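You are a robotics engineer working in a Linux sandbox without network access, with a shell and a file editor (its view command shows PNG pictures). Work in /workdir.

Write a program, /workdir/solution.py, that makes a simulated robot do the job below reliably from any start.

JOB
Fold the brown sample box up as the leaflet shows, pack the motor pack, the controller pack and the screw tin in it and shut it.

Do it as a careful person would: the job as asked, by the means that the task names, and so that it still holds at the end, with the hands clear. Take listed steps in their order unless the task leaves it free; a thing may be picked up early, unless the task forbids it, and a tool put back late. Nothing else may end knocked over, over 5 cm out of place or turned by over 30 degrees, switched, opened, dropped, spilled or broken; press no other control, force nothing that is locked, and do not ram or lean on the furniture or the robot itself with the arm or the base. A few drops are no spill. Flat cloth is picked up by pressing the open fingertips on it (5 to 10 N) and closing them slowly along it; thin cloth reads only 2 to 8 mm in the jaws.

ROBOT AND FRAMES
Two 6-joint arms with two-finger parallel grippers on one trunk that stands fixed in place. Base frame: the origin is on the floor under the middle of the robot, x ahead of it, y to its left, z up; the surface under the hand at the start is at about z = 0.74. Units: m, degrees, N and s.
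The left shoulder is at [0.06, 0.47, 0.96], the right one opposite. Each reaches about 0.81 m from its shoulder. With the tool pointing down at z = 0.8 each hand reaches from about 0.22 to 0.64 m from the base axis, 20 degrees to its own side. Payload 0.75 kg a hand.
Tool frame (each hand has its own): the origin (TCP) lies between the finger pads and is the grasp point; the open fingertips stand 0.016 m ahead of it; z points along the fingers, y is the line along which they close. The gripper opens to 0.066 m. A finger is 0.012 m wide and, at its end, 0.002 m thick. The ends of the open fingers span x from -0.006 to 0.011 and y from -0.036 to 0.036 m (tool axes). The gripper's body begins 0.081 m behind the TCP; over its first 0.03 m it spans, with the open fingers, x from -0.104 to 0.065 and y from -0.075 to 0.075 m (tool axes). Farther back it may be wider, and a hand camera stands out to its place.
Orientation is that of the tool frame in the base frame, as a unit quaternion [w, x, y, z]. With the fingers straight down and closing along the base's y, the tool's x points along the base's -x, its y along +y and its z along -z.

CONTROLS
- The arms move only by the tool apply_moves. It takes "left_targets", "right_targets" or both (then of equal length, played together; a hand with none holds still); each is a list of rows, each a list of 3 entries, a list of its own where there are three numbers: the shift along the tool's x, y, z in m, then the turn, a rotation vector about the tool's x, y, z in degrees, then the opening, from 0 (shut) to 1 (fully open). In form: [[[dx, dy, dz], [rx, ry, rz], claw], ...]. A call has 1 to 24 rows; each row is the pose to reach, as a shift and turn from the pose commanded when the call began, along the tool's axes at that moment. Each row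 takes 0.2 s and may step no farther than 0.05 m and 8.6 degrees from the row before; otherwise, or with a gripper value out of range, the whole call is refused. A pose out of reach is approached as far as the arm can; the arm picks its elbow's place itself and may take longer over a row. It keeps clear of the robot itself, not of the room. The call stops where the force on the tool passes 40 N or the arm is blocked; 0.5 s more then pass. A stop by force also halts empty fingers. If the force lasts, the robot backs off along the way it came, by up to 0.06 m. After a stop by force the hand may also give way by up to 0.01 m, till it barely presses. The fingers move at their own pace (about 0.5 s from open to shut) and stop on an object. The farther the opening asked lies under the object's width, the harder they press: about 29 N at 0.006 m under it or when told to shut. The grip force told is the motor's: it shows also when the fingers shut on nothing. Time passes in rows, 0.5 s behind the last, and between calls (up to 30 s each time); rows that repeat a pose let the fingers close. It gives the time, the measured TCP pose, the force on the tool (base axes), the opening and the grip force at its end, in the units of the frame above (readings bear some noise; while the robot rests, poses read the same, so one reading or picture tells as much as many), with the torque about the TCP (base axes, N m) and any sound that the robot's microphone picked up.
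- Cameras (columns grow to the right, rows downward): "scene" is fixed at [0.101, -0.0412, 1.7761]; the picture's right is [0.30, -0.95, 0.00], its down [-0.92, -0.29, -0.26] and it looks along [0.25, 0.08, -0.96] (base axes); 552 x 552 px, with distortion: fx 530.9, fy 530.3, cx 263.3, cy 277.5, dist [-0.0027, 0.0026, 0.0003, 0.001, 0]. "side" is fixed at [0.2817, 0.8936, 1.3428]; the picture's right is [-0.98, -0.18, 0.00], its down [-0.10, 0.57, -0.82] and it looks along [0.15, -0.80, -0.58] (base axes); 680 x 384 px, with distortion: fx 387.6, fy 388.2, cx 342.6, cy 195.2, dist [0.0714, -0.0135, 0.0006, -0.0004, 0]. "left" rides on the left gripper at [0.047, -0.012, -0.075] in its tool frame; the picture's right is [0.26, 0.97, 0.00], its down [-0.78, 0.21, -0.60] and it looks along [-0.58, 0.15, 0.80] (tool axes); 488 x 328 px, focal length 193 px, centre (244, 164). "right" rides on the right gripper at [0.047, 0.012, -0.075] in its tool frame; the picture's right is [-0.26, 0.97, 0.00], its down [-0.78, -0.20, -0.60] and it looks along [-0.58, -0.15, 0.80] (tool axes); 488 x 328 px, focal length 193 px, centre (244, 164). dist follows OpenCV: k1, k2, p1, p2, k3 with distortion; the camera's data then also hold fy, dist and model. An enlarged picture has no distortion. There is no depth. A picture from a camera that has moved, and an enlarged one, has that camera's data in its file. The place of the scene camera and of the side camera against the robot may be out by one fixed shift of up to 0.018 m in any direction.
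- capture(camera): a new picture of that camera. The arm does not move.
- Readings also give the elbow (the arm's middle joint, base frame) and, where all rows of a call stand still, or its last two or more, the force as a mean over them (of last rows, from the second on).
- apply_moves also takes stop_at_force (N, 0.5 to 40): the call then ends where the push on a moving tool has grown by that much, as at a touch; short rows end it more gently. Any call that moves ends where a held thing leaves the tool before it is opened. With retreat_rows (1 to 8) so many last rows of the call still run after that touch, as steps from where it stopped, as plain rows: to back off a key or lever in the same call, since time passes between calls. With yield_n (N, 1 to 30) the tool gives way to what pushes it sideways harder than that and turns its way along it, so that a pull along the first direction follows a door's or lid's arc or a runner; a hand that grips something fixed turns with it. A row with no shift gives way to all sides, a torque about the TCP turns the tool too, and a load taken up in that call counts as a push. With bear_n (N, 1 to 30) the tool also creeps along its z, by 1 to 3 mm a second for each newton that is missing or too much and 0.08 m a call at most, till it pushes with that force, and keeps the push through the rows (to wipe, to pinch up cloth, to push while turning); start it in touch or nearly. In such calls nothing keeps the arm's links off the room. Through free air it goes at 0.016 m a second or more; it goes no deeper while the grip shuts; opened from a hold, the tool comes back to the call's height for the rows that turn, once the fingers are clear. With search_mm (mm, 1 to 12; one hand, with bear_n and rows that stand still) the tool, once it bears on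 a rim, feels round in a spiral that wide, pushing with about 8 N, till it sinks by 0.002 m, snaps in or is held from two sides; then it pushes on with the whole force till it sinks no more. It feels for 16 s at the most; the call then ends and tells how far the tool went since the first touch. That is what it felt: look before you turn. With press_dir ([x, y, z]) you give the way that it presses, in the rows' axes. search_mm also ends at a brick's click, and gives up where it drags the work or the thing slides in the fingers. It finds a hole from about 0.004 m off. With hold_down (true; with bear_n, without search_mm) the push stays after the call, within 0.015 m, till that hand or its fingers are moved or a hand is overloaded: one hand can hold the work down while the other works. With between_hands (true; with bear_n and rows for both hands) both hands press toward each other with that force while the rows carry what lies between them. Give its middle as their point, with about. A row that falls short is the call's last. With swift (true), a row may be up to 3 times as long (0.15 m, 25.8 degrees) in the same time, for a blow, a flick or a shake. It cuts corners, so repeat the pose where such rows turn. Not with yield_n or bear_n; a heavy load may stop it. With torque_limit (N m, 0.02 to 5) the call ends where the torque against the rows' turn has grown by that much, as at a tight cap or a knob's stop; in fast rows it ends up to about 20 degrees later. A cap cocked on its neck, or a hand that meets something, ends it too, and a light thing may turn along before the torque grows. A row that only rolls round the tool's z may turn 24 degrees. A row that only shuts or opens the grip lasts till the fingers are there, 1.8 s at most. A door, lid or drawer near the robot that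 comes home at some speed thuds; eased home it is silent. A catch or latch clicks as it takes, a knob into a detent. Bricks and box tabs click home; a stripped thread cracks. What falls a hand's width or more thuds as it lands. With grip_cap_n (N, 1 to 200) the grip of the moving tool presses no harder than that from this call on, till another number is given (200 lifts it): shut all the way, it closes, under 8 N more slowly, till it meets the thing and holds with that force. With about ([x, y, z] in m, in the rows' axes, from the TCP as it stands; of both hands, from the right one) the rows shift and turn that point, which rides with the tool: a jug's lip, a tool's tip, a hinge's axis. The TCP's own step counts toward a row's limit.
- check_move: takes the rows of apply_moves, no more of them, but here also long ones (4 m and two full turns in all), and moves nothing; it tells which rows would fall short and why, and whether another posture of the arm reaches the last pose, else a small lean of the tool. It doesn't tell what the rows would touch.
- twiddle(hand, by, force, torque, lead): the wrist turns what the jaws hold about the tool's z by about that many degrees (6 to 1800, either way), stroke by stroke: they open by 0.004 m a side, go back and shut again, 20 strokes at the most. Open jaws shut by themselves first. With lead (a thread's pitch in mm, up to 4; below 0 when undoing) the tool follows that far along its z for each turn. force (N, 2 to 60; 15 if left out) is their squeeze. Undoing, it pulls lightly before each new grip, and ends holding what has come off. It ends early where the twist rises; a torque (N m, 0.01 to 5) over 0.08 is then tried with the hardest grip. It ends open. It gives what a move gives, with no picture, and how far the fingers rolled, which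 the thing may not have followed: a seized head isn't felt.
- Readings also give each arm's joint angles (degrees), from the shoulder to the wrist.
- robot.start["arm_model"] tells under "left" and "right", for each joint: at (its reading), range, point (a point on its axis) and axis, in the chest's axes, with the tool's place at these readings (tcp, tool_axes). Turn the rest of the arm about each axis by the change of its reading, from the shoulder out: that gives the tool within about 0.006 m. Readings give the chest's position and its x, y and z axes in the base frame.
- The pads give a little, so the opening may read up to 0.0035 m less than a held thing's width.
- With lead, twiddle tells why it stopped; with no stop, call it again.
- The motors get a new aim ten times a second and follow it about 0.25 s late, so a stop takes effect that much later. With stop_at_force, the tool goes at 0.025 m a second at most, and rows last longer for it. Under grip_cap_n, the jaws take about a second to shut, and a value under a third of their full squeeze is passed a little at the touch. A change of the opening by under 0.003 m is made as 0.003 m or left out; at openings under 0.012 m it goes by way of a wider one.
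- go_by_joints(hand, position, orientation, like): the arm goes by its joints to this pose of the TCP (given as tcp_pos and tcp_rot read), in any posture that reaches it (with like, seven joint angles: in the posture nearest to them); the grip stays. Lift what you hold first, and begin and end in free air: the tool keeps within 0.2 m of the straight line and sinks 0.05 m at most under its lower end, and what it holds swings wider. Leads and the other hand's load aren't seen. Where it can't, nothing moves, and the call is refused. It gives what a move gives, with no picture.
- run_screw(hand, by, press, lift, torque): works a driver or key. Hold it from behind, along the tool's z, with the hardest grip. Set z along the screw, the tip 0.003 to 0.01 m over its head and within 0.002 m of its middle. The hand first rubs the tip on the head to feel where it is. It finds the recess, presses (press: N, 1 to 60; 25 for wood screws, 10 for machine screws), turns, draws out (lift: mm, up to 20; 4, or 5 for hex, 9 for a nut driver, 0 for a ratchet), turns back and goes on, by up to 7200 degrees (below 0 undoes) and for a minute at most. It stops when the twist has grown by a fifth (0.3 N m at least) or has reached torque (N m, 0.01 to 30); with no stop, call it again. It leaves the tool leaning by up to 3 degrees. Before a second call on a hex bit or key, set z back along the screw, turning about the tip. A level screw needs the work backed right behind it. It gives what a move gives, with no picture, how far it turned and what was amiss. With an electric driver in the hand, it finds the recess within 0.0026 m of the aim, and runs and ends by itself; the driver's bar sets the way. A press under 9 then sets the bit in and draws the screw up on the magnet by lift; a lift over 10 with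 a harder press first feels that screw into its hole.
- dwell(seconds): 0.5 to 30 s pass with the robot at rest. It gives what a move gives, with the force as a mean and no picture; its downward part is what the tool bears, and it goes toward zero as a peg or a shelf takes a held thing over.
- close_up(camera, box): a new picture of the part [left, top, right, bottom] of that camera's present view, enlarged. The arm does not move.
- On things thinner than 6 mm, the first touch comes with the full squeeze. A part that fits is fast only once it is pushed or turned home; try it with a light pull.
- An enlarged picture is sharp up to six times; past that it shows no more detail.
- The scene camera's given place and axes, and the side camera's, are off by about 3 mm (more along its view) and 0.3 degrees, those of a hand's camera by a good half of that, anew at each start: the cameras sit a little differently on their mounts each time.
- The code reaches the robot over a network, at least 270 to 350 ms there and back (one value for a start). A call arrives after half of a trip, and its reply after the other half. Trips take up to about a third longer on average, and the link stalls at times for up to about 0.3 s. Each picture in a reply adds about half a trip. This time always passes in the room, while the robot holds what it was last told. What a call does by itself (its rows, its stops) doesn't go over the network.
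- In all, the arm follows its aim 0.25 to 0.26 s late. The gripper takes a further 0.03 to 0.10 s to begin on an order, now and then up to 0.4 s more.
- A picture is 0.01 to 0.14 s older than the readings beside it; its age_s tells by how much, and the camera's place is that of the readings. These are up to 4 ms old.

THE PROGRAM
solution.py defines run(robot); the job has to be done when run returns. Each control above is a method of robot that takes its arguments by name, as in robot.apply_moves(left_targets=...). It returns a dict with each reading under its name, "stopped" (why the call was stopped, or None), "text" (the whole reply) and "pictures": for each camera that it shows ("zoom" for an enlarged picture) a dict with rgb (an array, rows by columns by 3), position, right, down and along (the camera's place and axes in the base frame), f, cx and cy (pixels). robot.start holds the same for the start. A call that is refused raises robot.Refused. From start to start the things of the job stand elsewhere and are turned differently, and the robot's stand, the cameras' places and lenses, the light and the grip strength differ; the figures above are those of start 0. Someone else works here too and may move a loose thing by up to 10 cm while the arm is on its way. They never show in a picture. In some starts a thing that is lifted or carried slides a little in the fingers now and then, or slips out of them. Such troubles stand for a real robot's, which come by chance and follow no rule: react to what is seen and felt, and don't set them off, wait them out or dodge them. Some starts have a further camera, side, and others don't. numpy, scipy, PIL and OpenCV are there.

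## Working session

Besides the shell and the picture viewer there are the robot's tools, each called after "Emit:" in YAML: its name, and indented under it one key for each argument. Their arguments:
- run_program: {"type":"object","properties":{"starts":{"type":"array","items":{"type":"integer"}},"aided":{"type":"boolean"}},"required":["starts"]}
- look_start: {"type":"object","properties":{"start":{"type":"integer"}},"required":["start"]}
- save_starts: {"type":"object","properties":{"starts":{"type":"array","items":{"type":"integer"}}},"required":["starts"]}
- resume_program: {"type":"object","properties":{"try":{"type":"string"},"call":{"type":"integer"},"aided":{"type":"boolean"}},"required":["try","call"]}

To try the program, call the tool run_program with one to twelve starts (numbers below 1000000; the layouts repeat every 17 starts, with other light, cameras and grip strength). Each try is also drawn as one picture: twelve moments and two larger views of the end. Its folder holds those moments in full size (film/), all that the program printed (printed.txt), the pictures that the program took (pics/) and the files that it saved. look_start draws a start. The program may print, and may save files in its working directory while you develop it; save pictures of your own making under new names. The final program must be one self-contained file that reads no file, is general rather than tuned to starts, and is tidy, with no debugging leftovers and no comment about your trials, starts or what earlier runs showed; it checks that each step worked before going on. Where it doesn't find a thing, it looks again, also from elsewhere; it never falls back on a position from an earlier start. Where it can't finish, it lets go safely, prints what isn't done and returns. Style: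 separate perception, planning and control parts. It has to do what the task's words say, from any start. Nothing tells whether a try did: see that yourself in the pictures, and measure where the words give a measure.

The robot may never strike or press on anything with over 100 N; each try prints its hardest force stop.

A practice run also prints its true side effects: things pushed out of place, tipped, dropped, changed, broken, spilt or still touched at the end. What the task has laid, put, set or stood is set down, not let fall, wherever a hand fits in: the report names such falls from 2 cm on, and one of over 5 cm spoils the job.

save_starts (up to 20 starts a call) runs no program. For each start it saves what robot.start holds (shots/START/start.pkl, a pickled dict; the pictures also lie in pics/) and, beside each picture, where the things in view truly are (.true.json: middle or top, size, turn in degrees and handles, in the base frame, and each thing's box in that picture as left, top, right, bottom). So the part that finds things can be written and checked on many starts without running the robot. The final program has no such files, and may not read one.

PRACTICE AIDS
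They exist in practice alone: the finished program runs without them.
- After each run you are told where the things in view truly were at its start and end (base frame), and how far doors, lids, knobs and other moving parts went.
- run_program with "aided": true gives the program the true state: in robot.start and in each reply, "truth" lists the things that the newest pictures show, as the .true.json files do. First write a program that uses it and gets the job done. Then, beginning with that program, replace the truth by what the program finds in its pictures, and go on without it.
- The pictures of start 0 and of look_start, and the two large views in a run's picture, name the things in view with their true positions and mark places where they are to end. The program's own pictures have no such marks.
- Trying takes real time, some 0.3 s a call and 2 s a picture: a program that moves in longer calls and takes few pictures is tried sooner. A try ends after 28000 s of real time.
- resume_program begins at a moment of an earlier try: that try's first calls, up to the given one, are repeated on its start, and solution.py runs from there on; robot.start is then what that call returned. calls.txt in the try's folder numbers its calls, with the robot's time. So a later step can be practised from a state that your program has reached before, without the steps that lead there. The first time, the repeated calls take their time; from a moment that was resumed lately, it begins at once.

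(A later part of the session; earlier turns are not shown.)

```bash
cd /workdir; cat src/4_planner.py
```

```text
# =============================================================================
# Planning: where the box and the things are to lie, and how the hands get there
# =============================================================================

# A stage of the job: the paths that it needs (one of each list), and the angles that it leaves.
Stage = namedtuple("Stage", "name paths angles")


def plan_stages():
    def ears(hand, end, sign):
        return {f"{side} {end} ear": ear_paths(hand, SIDES[side], sign) for side in SIDES}

    return [
        Stage("far side", {"fold": astride_paths("left", "far side", 0.02, 0.0493, 44)}, {"far side": 75}),
        Stage("near side", {"fold": astride_paths("left", "near side", -0.02, 0.0493, 44)}, {"near side": 75}),
        Stage("back ears", {"hold": hold_paths("right", -0.11), **ears("left", "back", 1)},
              {"far back ear": 75, "near back ear": 75}),
        Stage("front ears", {"hold": hold_paths("left", 0.15), **ears("right", "front", -1)},
              {"far front ear": 75, "near front ear": 75}),
        Stage("front wall", {"fold": astride_paths("right", "inner wall", -0.04, 0.046, 40),
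                             "hold": [side_grip_path("left", -1, 0.03, 25, spin, 10) for spin in (90, -90)],
                             "roll": roll_paths(), "far tab": seat_paths(1)},
              {"front wall": 89, "wall top": 86, "inner wall": 94, "far side": 90, "near side": 90,
               "far front ear": 90, "near front ear": 90}),
        Stage("ears tucked", {"hold": top_press_paths(), **{f"{side} back ear": tuck_paths(SIDES[side])
                                                            for side in SIDES}},
              {"far back ear": 88, "near back ear": 88}),
        Stage("near wing", {"fold": astride_paths("left", "near wing", -0.013, 0.0395, 44)}, {"near wing": 93}),
        Stage("far wing", {"fold": astride_paths("left", "far wing", 0.013, 0.0395, 44)}, {"far wing": 93}),
        Stage("flap", {"fold": astride_paths("left", "flap", 0, 0.0406, 35)}, {"flap": 45}),
        Stage("packing", {name: slot_paths(name) for name in ITEMS}, {}),
        Stage("lid", {"hold": front_grip_paths(), "raise": raise_paths(), "push": lid_push_paths(),
                      "guide": flap_push_paths()}, {"back wall": 90, "lid": 90, "flap": 90}),
    ]


def box_points(place, angles, cell=0.02):
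    return thinned(BoxModel(place, angles).from_flat(RIMS.panel, RIMS.point), cell)


def item_points(name, place):
    rim = item_rim(name)[0]
    return place.to_base(np.vstack([rim, rim * (0.5, 0.5, 1), rim * (1, 1, 0.4)]))


def spread(places, points):
    """Points given in a thing's own frame, for each of the places (rows of x, y, yaw)."""
    origins = np.insert(places[:, :2], 2, TABLE, 1)
    return points @ np.swapaxes(rot_z(places[:, 2]), 1, 2) + origins[:, None]


def passage(start, goal, step=0.02):
    count = int(start.distance(goal) / step) + 2
    return [start.toward(goal, share) for share in np.linspace(0, 1, count)]


class Room:
    """Tells how much room paths leave to the arms' limits and the fixed things.

    Room is in mm; a degree left to a joint counts for two.
    """

    def __init__(self, linkages, table, leaflet):
        self.linkages, self.table, self.leaflet = linkages, table, leaflet

    def clearance(self, points):
        stand = np.maximum(points[..., 0] - STAND_FRONT, points[..., 2] - STAND_TOP)
        return np.minimum(stand + 0.01, self.leaflet.clearance(points)) / MM

    def of_path(self, path, places):
        places = np.array(places, float).reshape(-1, 3)
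        joints, spare = self.linkages[path.hand].solve(spread(places, path.positions),
                                                       rot_z(places[:, 2])[:, None] @ path.turns)
        wraps = (np.abs(np.diff(joints, axis=1)) > 120).any((1, 2))
        room = np.where(wraps, -50, 2 * spare.min(1))
        hopeful = room > -20
        swept = spread(places[hopeful], path.swept)
        on_table = self.table.depth(swept[:, path.swept[:, 2] < 0.008]).min(1, initial=1) / MM + 15
        room[hopeful] = np.minimum.reduce([room[hopeful], self.clearance(swept).min(1), on_table])
        return room

    def of_box(self, angles, places):
        points = spread(np.array(places), box_points(Place(0, 0, 0), angles) - TABLE * UP)
        tall = points[:, points[0, :, 2] > STAND_UNDER - 0.005]
        base = spread(np.array(places), np.insert(PANELS["base"].outline, 2, 0, 1))
        return np.minimum.reduce([self.leaflet.clearance(points).min(1) / MM + 5,
                                  self.clearance(tall).min(1, initial=99), self.table.depth(base).min(1) / MM + 15])

    def choose(self, paths, places):
        """The first path that has good room at all the places, else the one with the most."""
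        rooms = [self.of_path(path, places).min() - 0.5 * k for k, path in enumerate(paths)]
        best = int(np.argmax(np.minimum(rooms, 16)))
        if rooms[best] + 0.5 * best < 0:
            raise Trouble("no hand has room to work there")
        return paths[best]


class BoxPlanner:
    """Chooses where the box lies in each stage, with as few moves as the room allows."""

    MOVE = 1.5
    BEST = Place(0.39, 0.02, -5)

    def __init__(self, room, stages):
        self.room, self.stages = room, stages
        self.shapes = [{}]
        for stage in stages:
            self.shapes.append(self.shapes[-1] | stage.angles)
        self.drags, self.carries = drag_paths(), {side: carry_paths(side) for side in SIDES}
        self.spots = np.array(list(product(np.arange(0.35, 0.481, 0.01), np.arange(-0.1, 0.29, 0.02))))
        self.grid = np.array([(*spot, yaw) for spot in self.spots for yaw in range(-25, 21, 5)])
        self.least = np.zeros(len(stages) + 1)
        self.grid_costs = self.costs(self.grid, 0, learn=True)

    def stage_room(self, index, places):
        room = self.room.of_box(self.shapes[index], places)
        for paths in self.stages[index].paths.values():
            best = np.full(len(places), -99.0)
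            for k, path in enumerate(paths):
                open_ = (room > 0) & (best < 25)
                if open_.any():
                    best[open_] = np.maximum(best[open_], self.room.of_path(path, places[open_]) - k // 2)
            room = np.minimum(room, best)
        return room

    def costs(self, places, first, learn=False):
        """For each stage from `first` on: the cost of the rest of the job, begun at the places."""
        odd = np.linalg.norm((places - self.BEST) * (1, 0.6, 0.002), axis=1)
        costs, ahead = {}, np.zeros(len(places))
        for index in range(len(self.stages) - 1, first - 1, -1):
            room = self.stage_room(index, places)
            own = (np.maximum(22 - room, 0) / 12)**2 + odd + np.where(room < 3, 50, 0)
            costs[index] = ahead = own + np.minimum(ahead, self.least[index + 1] + self.MOVE)
            if learn:
                self.least[index] = ahead.min()
        return costs

    def movers(self, index):
        """The paths by which the box can be moved before a stage."""
        raised_sides = [side for side in ("near", "far") if f"{side} side" in self.shapes[index]]
        return [path for side in raised_sides for path in self.carries[side]] or self.drags

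    def next_place(self, index, place):
        """Where to do a stage, and the path by which to move the box there (None to stay)."""
        staying = self.costs(np.array([place]), index)[index][0]
        if index == 0:
            places = np.insert(self.spots, 2, place.yaw, 1)
            costs = self.costs(places, 0)[0]
        else:
            places, costs = self.grid, self.grid_costs[index]
        costs = costs + self.MOVE + 2 * np.hypot(*(places[:, :2] - place[:2]).T)
        for k in np.argsort(costs)[:60]:
            if costs[k] >= staying:
                break
            steps = passage(place, Place(*places[k]))
            room = self.room.of_box(self.shapes[index], steps)
            if room.min() >= min(room[0] - 1, 8):
                try:
                    return steps[-1], self.room.choose(self.movers(index), steps)
                except Trouble:
                    continue
        return place, None

    def needed_area(self, index, place, last):
        """Low points that the box and the hands sweep from one stage to another."""
        points = []
        for k in range(index, last + 1):
            goal = self.next_place(k, place)[0]
            points += [box_points(step, self.shapes[k]) for step in passage(place, goal, 0.03)]
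            place = goal
            if self.stages[k].name != "packing":
                points += [place.to_base(paths[0].swept) for paths in self.stages[k].paths.values()]
        points = np.vstack(points)
        return thinned(points[points[:, 2] < TABLE + 0.04, :2], 0.01)


# One move of a thing: the path, and its frame's places on the way.
Transfer = namedtuple("Transfer", "path steps")


class ItemPlanner:
    """Plans how a thing gets into its slot, or out of the way."""

    def __init__(self, room):
        self.room = room
        self.spots = np.array(list(product(np.arange(0.25, 0.66, 0.015), np.arange(-0.45, 0.15, 0.015))))
        self.spots = self.spots[room.table.depth(self.spots) > 0.045]
        self.spots = self.spots[room.leaflet.clearance(np.insert(self.spots, 2, TABLE, 1)) > 0.06]

    def clear_of(self, path, places, obstacles):
        """The room of a path, counting the loose things round it, too."""
        places = np.array(places).reshape(-1, 3)
        gaps = obstacles.query(spread(places, path.swept), distance_upper_bound=0.03)[0].min(1)
        return np.minimum(self.room.of_path(path, places), 2 * gaps / MM - 10)

    def grasps(self, name, place, obstacles, tilts):
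        """(cost, path, place of the path's frame) for the grasps that there is room for."""
        starts = [place._replace(yaw=place.yaw + spin) for spin in range(0, 360, ITEMS[name].period)]
        for hand, tilt in product(HANDS, tilts):
            path = grasp_path(hand, tilt)
            for start, room in zip(starts, self.clear_of(path, starts, obstacles)):
                if room > 4:
                    yield abs(tilt) / 20 + max(20 - room, 0) / 8 + (hand == "left"), path, start

    def first_possible(self, options):
        for _, path, start, goal in sorted(options, key=lambda option: option[0])[:80]:
            turn = wrap(goal.yaw - start.yaw)
            for yaw in (turn, turn - 360 * np.sign(turn)):
                steps = passage(start, goal._replace(yaw=start.yaw + yaw))
                poses = np.array(steps)
                joints = self.room.linkages[path.hand].solve(
                    spread(poses, path.positions), rot_z(poses[:, 2])[:, None] @ path.turns)[0]
                if self.room.of_path(path, steps).min() > 2 and np.abs(np.diff(joints, axis=0)).max() < 60:
                    return Transfer(path, steps)
        return None

    def into_box(self, name, place, box, obstacles):
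        slot = box.to_base((*SLOTS[name], 0))
        goals = [Place(*slot[:2], box.yaw + spin) for spin in (90, -90)]
        return self.first_possible([
            (cost + abs(wrap(goal.yaw - start.yaw)) / 120 + max(20 - room, 0) / 8, path, start, goal)
            for cost, path, start in self.grasps(name, place, obstacles, (0, 10, -10, 20, -20))
            for goal, room in zip(goals, self.room.of_path(path, goals)) if room > 3])

    def spot_costs(self, name, place, area, others):
        """Prefers near spots that are outside the area and easy for the right hand."""
        shoulder = self.room.linkages["right"].shoulder[:2]
        free = cKDTree(area).query(self.spots)[0] - item_radius(name)
        apart = np.min([np.hypot(*(self.spots - other[:2]).T) for other in others] + [free * 0 + 1], 0)
        return (np.where(free < 0.012, 20, 0) + 60 * np.maximum(0.035 - free, 0)
                + np.where(apart < 0.075, 99, 0) + 30 * np.maximum(0.11 - apart, 0)
                + 30 * np.maximum(np.hypot(*(self.spots - shoulder).T) - 0.57, 0)
                + 30 * np.maximum(0.3 - self.spots[:, 0], 0) + 2 * np.hypot(*(self.spots - place[:2]).T))

    def aside(self, name, place, area, others, box_area, obstacles):
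        """A grasp that takes a thing out of an area, or at least to an easier spot."""
        costs = self.spot_costs(name, place, area, others)
        costs[cKDTree(box_area).query(self.spots)[0] < item_radius(name) + 0.01] = 99
        order = np.argsort(costs)
        order = order[costs[order] < 90]
        options, best = [], {}
        for cost, path, start in self.grasps(name, place, obstacles, (0, 10, -10, 20, -20, 35, -35)):
            if cost < best.get(path, (99,))[0]:
                best[path] = cost, start
        for path, (cost, start) in best.items():
            for turn in (0, 45, -45, 90, -90):
                goals = np.insert(self.spots[order], 2, start.yaw + turn, 1)
                for k in np.flatnonzero(self.room.of_path(path, goals) > 10)[:3]:
                    if self.clear_of(path, goals[k], obstacles)[0] > 4:
                        options.append((cost + costs[order[k]] + abs(turn) / 120, path, start, Place(*goals[k])))
        return self.first_possible(options)

    def nudge(self, name, place, area, obstacles):
        """Slides a thing that no hand can grasp toward the right hand's easy reach."""
        free, options = cKDTree(area), []
        for heading, length in product(range(0, 360, 20), (0.04, 0.07, 0.1)):
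            goal = Place(place.x + length * cos(heading), place.y + length * sin(heading), place.yaw)
            outlines = np.array([step.to_base(item_rim(name)[0])[:, :2] for step in passage(place, goal, 0.01)])
            gaps = free.query(outlines)[0].min(1)
            if gaps[1:].min() > min(gaps[0] - 0.002, 0.008) and self.room.table.depth(vec(*goal)) > 0.03:
                cost = 30 * (max(0.3 - goal.x, 0) + max(np.hypot(goal.x - 0.06, goal.y + 0.47) - 0.55, 0)) + length
                options.append((cost, goal))
        moves = []
        for hand, tilt in product(HANDS, (0, 20, 35, -20, -35)):
            path = nudge_path(hand, tilt, ITEMS[name].height)
            starts = [place._replace(yaw=yaw) for yaw in range(0, 360, 20)]
            for start, room in zip(starts, self.clear_of(path, starts, obstacles)):
                moves += [(cost + abs(tilt) / 60 + max(20 - room, 0) / 8, path, start, goal._replace(yaw=start.yaw))
                          for cost, goal in sorted(options)[:4] if room > 4]
        return self.first_possible(moves)


def plan_route(linkage, start, goal, clearance):
    """Ways from one pose to another through free air, with the wrist turning as its joints allow.

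    `clearance` gives the room in mm that points have.
    """
    ends = [linkage.solve(w.position, w.turn)[0] for w in (start, goal)]
    count = int(max(np.abs(ends[1] - ends[0]).max() / 10, np.linalg.norm(goal.position - start.position) / 0.03)) + 2
    shares = np.linspace(0, 1, count)[:, None]
    by_joints, turns = linkage.pose(ends[0] + shares * (ends[1] - ends[0]))
    claws = np.interp(shares[:, 0], (0, 1), (start.claw, goal.claw))
    bulge = np.minimum(3 * np.minimum(shares, 1 - shares), 1)
    best = (-np.inf, None)
    for rise, back, line in product((0, 0.03, 0.06, 0.1, 0.15), (0, 0.06, 0.12), (True, False)):
        positions = start.position + shares * (goal.position - start.position) if line else by_joints
        positions = positions + bulge * vec(-back, 0, 0) + rise * UP
        joints, spare = linkage.solve(positions, turns)
        if spare[1:-1].min(initial=9) < 1 or np.abs(np.diff(joints, axis=0)).max() > 45:
            continue
        room = clearance(np.array([gripper_points(*pose) for pose in zip(positions, turns, claws)])).min(1)
        if rise and min(spare[0], spare[-1]) < 1:
            continue
        score = min(room.min(), 20) - 30 * rise - 20 * back - (not line)
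        if score > best[0]:
            best = (score, [Way(*pose, np.zeros(3), goal.at) for pose in zip(positions, turns, claws)])
        if room.min() >= 20:
            break
    if best[0] < -8:
        raise Trouble("no free route for the hand")
    return best[1] + [goal]
```

```bash
cd /workdir; cat src/5_control.py
```

```text
# =============================================================================
# Control
# =============================================================================

PARKS = {"left": way((0.26, 0.6, 1.02), DOWN, FULL), "right": way((0.26, -0.5, 1.02), DOWN, FULL)}
NO_CAP = 200
Row = namedtuple("Row", "position turn joints sense way")


class Arm:
    """One arm: turns true poses and forces into the commands that its soft joints need."""

    STIFFNESS = np.radians([120, 220, 140, 80, 80, 20])
    FRICTION = vec(0.25, 0.15, 0.4, 0.1, 0.14, 0.3)
    FRICTION_PER_LOAD = vec(0, 0.055, 0, 0, 0, 0)
    DROOP_PER_LOAD = vec(0, 0.115, 0.115, 0, 0, 0)

    def __init__(self, start, hand):
        self.linkage = Linkage(start, hand)
        self.misalignment = Misalignment(self.linkage)
        self.joints = self.linkage.from_readings(start[hand + "_joint angles"])
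        self.sense = np.zeros(6)
        self.claw, self.push, self.at = FULL, np.zeros(3), TIP
        self.commanded = self.linkage.pose(self.joints)
        self.in_doubt = True

    def aim(self):
        """The true pose that the arm was last sent to."""
        return Way(*self.linkage.pose(self.misalignment.true_joints(self.joints)), self.claw, self.push, self.at)

    def lead(self, joints, sense, push, at):
        """How far the command has to be ahead of the joints: for friction, weight and the push."""
        tcp, turn, points, axes = self.linkage.chain(joints)
        load = self.linkage.weight_torques(joints)
        levers = np.cross(axes, (tcp + apply(turn, at))[..., None, :] - points)
        return ((self.FRICTION + self.FRICTION_PER_LOAD * np.abs(load)) * sense
                - self.DROOP_PER_LOAD * load + apply(levers, push) / self.STIFFNESS)

    def rows(self, ways, step, turn_step):
        """Commands that lead through the ways in steps no longer than those given."""
        fine, last = [], self.aim()
        for goal in ways:
            turned = to_rotvec(last.turn.T @ goal.turn)
            count = max(np.linalg.norm(goal.position - last.position) / step, np.linalg.norm(turned) / turn_step,
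                        np.linalg.norm(goal.push - last.push) / 4, 1)
            for share in np.linspace(0, 1, int(np.ceil(count - 1e-3)) + 1)[1:]:
                fine.append(Way(last.position + share * (goal.position - last.position),
                                last.turn @ from_rotvec(share * turned), last.claw + share * (goal.claw - last.claw),
                                last.push + share * (goal.push - last.push), goal.at))
            last = goal
        positions, turns, _, pushes, ats = (np.array(column) for column in zip(*fine))
        true_joints, spare = self.linkage.solve(positions, turns)
        joints = self.misalignment.motor_joints(true_joints)
        moves = np.diff(np.vstack([self.joints, joints]), axis=0)
        if spare.min() < -3.9 or np.abs(moves).max() > 60:
            raise Trouble("a pose is out of the arm's reach")
        senses = [self.sense]
        for move in moves:
            senses.append(np.clip(senses[-1] + move / 0.08, -1, 1))
        senses = np.array(senses[1:])
        commands = self.linkage.pose(joints + self.lead(joints, senses, pushes, ats))
        return self.within_limits([Row(*row) for row in zip(*commands, joints, senses, fine)])

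    def within_limits(self, rows):
        result, (position, turn) = [], self.commanded
        for row in rows:
            shift, turned = row.position - position, to_rotvec(turn.T @ row.turn)
            count = int(max(np.linalg.norm(shift) / 0.0495, np.linalg.norm(turned) / 8.5)) + 1
            result += [row._replace(position=position + shift * k / count, turn=turn @ from_rotvec(turned * k / count))
                       for k in range(1, count + 1)]
            position, turn = row.position, row.turn
        return result

    def targets(self, rows):
        position, turn = self.commanded
        return [[((row.position - position) @ turn).tolist(), to_rotvec(turn.T @ row.turn).tolist(),
                 float(np.clip(row.way.claw / FULL, 0, 1))] for row in rows]

    def sent_to(self, row):
        self.commanded, self.joints, self.sense = (row.position, row.turn), row.joints, row.sense
        self.claw, self.push, self.at = row.way[2:]

    def halted_at(self, joints):
        self.joints, self.in_doubt = joints, True
        self.commanded = self.linkage.pose(joints + self.lead(joints, self.sense, self.push, self.at))

    def rests_at(self, position, turn):
        """Corrects the belief about the command by where the free arm has come to rest."""
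        lead = self.lead(self.joints, self.sense, self.push, self.at)
        expected, expected_turn = self.linkage.pose(self.linkage.solve(*self.commanded)[0] - lead)
        self.commanded = (self.commanded[0] + 0.8 * (position - expected),
                          from_rotvec(0.8 * to_rotvec(turn @ expected_turn.T)) @ self.commanded[1])


class Rig:
    """Both arms, and the calls to the robot."""

    def __init__(self, robot):
        self.robot, self.readings = robot, robot.start
        self.arms = {hand: Arm(robot.start, hand) for hand in HANDS}
        self.heard = ""

    def call(self, name, **arguments):
        try:
            reply = getattr(self.robot, name)(**arguments)
        except self.robot.Refused as refusal:
            raise Trouble(f"the robot refused a call: {refusal}") from None
        if "left_tcp_pos" in reply:
            self.readings = reply
        self.heard += "".join(line for line in reply["text"].splitlines() if line.startswith("heard"))
        dev_call(self, name, reply)  # DEV
        return reply

    def read_pose(self, hand):
        w, x, y, z = self.readings[hand + "_tcp_rot"]
        return vec(*self.readings[hand + "_tcp_pos"]), Rotation.from_quat([x, y, z, w]).as_matrix()

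    def read_joints(self, hand):
        return self.arms[hand].linkage.from_readings(self.readings[hand + "_joint angles"])

    def opening(self, hand):
        return self.readings[hand + "_opening"]

    def true_point(self, hand, at):
        """Where a point of the tool truly is."""
        arm, joints, (position, turn) = self.arms[hand], self.read_joints(hand), self.read_pose(hand)
        read, read_turn = arm.linkage.pose(joints)
        true, true_turn = arm.linkage.pose(arm.misalignment.true_joints(joints))
        return position + true - read + true_turn @ read_turn.T @ turn @ at

    def lag(self, hand):
        """From where the hand was sent to where it is."""
        aim = self.arms[hand].aim()
        return self.true_point(hand, aim.at) - aim.position - aim.turn @ aim.at

    def move(self, legs, step=0.025, turn_step=6, hold=0, cap=None):
        """Moves one hand or both along ways. Returns False if a held thing got away."""
        rows = {hand: self.arms[hand].rows(ways, step, turn_step) for hand, ways in legs.items()}
        count = max(map(len, rows.values())) + hold
        rows = {hand: own + own[-1:] * (count - len(own)) for hand, own in rows.items()}
        options = {"grip_cap_n": cap} if cap else {}
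        for first in range(0, count, 24):
            parts = {hand: own[first:first + 24] for hand, own in rows.items()}
            targets = {hand + "_targets": self.arms[hand].targets(part) for hand, part in parts.items()}
            stopped = self.call("apply_moves", **targets, **options)["stopped"]
            for hand, part in parts.items():
                self.arms[hand].sent_to(part[-1])
                if stopped:
                    self.arms[hand].halted_at(self.read_joints(hand))
            dev_moved(self, parts, stopped)  # DEV
            if stopped and "held thing" in stopped:
                return False
            if stopped:
                raise Trouble(f"a move was stopped: {stopped}")
        return True

    def settle(self, hand):
        self.arms[hand].rests_at(*self.read_pose(hand))

    def jump(self, hand, goal):
        """Goes by the joints, after which the arm's posture and command are known for sure."""
        arm = self.arms[hand]
        joints = arm.misalignment.motor_joints(arm.linkage.solve(goal.position, goal.turn)[0])
        position, turn = arm.linkage.pose(joints)
        x, y, z, w = Rotation.from_matrix(turn).as_quat().tolist()
        self.call("go_by_joints", hand=hand, position=position.tolist(), orientation=[w, x, y, z],
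                  like=arm.linkage.to_readings(joints))
        arm.sent_to(Row(position, turn, joints, np.zeros(6), raised(goal, 0, claw=arm.claw)))
        arm.in_doubt = False

    def travel(self, hand, goal, clearance):
        """Goes through free air to above the goal, and down to it."""
        arm = self.arms[hand]
        start, above = (raised(w, max(0, TABLE + 0.1 - w.position[2])) for w in (arm.aim(), goal))
        if arm.in_doubt:
            self.move({hand: [start]})
            self.jump(hand, start)
        route = plan_route(arm.linkage, start, above, clearance)
        self.move({hand: route}, step=0.045, turn_step=8, cap=NO_CAP)
        if np.abs(self.read_joints(hand) - arm.joints).max() > 20:
            self.jump(hand, above)
        self.settle(hand)
        if above.position[2] > goal.position[2] + 0.002:
            self.move({hand: [goal]})
            self.settle(hand)

    def withdraw(self, hand):
        """Lets go of whatever the hand bears on or holds, and lifts it clear."""
        aim = self.arms[hand].aim()
        if aim.position[2] < TABLE + 0.2:
            loose = raised(aim, 0, claw=min(FULL, self.opening(hand) + 0.016))
            self.move({hand: [loose] * 3 + [raised(loose, max(0.04, TABLE + 0.11 - aim.position[2]))]}, step=0.015)


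class Eyes:
    """Takes pictures and gives them their cameras' true places."""

    def __init__(self, rig):
        self.rig = rig
        self.scene_data = rig.robot.start["pictures"]["scene"]
        self.scene_error = np.zeros(6)
        self.whites = {}

    def take(self, camera, box=None):
        if box is None:
            data = self.rig.call("capture", camera=camera)["pictures"][camera]
        else:
            data = self.rig.call("close_up", camera=camera, box=box)["pictures"]["zoom"]
        return Picture(data, self.whites.get(camera))

    def scene(self):
        picture = self.take("scene")
        self.whites.setdefault("scene", picture.white)
        return picture.moved(self.scene_error)

    def close_up(self, points, margin=0.03):
        """The part of the scene camera's view that holds the points."""
        whole = Picture(self.scene_data, np.ones(3)).moved(self.scene_error)
        pixels, border = whole.project(points), margin / whole.pixel_size(points).mean()
        half = min(np.ptp(pixels, axis=0).max() / 2 + border, whole.size.min() / 2)
        middle = np.clip((pixels.min(0) + pixels.max(0)) / 2, half, whole.size - half)
        return self.take("scene", np.r_[middle - half, middle + half].tolist()).moved(self.scene_error)

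    def from_hand(self, hand):
        picture = self.take(hand)
        error = self.rig.arms[hand].misalignment.camera_error(self.rig.read_joints(hand), picture.position)
        return picture.moved(error)


class Folder:
    """Folds up a panel that lies on the table, with one hand astride its crease."""

    def __init__(self, job, path):
        self.job, self.rig, self.path, self.hand = job, job.rig, path, path.hand
        self.foot = self.roll = 0

    def move(self, ways, **options):
        return self.rig.move({self.hand: placed(self.job.box, ways)}, **options)

    def way(self, roll, gap, **more):
        return self.path.way(self.foot, roll, gap, **more)

    def inset_for(self, angle):
        """How far inside the crease to stand, so that the outer finger just clears the panel."""
        if angle < 6:
            return self.path.first_inset
        return min(0.026, FULL - self.path.length * cos(angle) - 0.006)

    def true_foot(self):
        point = self.rig.true_point(self.hand, fingertip(-self.path.flip, self.rig.opening(self.hand)))
        return ((self.job.box.to_own(point) - self.path.hinge) @ self.path.frame)[0]

    def hover(self, angle):
        self.foot = -self.inset_for(angle)
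        self.job.travel(self.hand, placed(self.job.box, [self.way(0, FULL, lift=0.008)])[0])

    def stand(self, inset, roll, press):
        self.foot, self.roll = -inset, roll
        self.move([self.way(roll, FULL, lift=0.005)], step=0.012)
        self.move([self.way(roll, FULL), self.way(roll, FULL, press=press)], step=0.004)

    def release(self):
        """Opens and rolls back, with the inner fingertip staying on its spot."""
        gap, before = self.rig.opening(self.hand), self.true_foot()
        count = max(3, int((FULL - gap) / 0.0045))
        self.move([self.way(self.roll, gap, press=9)]
                  + [self.way(self.roll * (1 - k / count), min(FULL, gap + max(0.004, (FULL - gap) * (k + 1) / count)),
                              press=9) for k in range(count)] + [self.way(0, FULL, press=9)], turn_step=6.5)
        self.foot += self.true_foot() - before
        self.move([self.way(0, FULL), self.way(0, FULL, lift=0.004)], step=0.004)

    def lift(self):
        """Pinches the flat panel by its edge and rolls it up. Returns the angle to expect, or None."""
        inset, length, press = self.path.first_inset, self.path.length, 23
        self.stand(inset, -2, press)
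        claw = inset + length - 0.014
        self.move([self.way(-2, inset + length - 0.001, claw=claw, press=press)], hold=5, cap=8)
        gap = self.rig.opening(self.hand)
        arc = self.path.lift_arc(gap + 0.0005 - length) if gap > claw + 0.003 else []
        if arc:
            self.move([self.way(roll, gap, claw=claw, press=press) for roll in (-2.7, -3.3, -3.3)]
                      + [self.way(roll, width, claw=claw, press=press, pull=6)
                         for roll, width, _ in [(-3.1, gap, 0)] + arc], turn_step=3.2)
            self.roll, self.foot = arc[-1][0], self.true_foot()
        held = bool(arc) and self.rig.opening(self.hand) > claw + 0.002
        self.release()
        return springs_back_to(arc[-1][2]) if held else None

    def turn(self, angle, goal):
        """Bends the raised panel on toward the goal. Returns the angle to expect."""
        inset, press = self.inset_for(max(angle, 6)), 20
        self.stand(inset, 0, press)
        arc = self.path.turn_arc(inset, angle)
        self.roll, gap, reached = arc[-1]
        steep = reached - self.roll >= 50
        claw = gap - (0.003 if steep else 0.009)
        self.move([self.way(roll, width, claw=claw, press=press, pull=pull)
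                   for roll, width, pull in [(0, arc[0][1], 0)] * 4 + [(*point[:2], 3) for point in arc]],
                  turn_step=4, cap=6)
        if steep:
            arc, reached = self.path.overfold_arc(inset, reached, self.roll, claw, goal)
            self.roll = arc[-1][0]
            self.move([self.way(roll, width, claw=arc[-1][1] - 0.003 if k >= len(arc) - 2 else width,
                                press=press, pull=3) for k, (roll, width) in enumerate(arc)],
                      turn_step=5, hold=4, cap=16)
        self.release()
        return springs_back_to(reached)

    def flatten(self):
        """Lays a standing panel right over, so that it springs back to the upright only."""
        self.stand(self.path.length + 0.01, 22, 20)
        self.move([self.way(22, gap, press=20, pull=3) for gap in np.linspace(0.0625, 0.028, 9)]
                  + [self.way(roll, 0.028, press=20) for roll in np.linspace(22, 5, 6)], hold=2, cap=20)
        self.move([self.way(22, 0.028, press=9)], turn_step=5)
        self.move([self.way(22, gap, press=9) for gap in np.linspace(0.033, FULL, 7)]
                  + [self.way(22, FULL), self.way(22, FULL, lift=0.004)])
        return 93
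```

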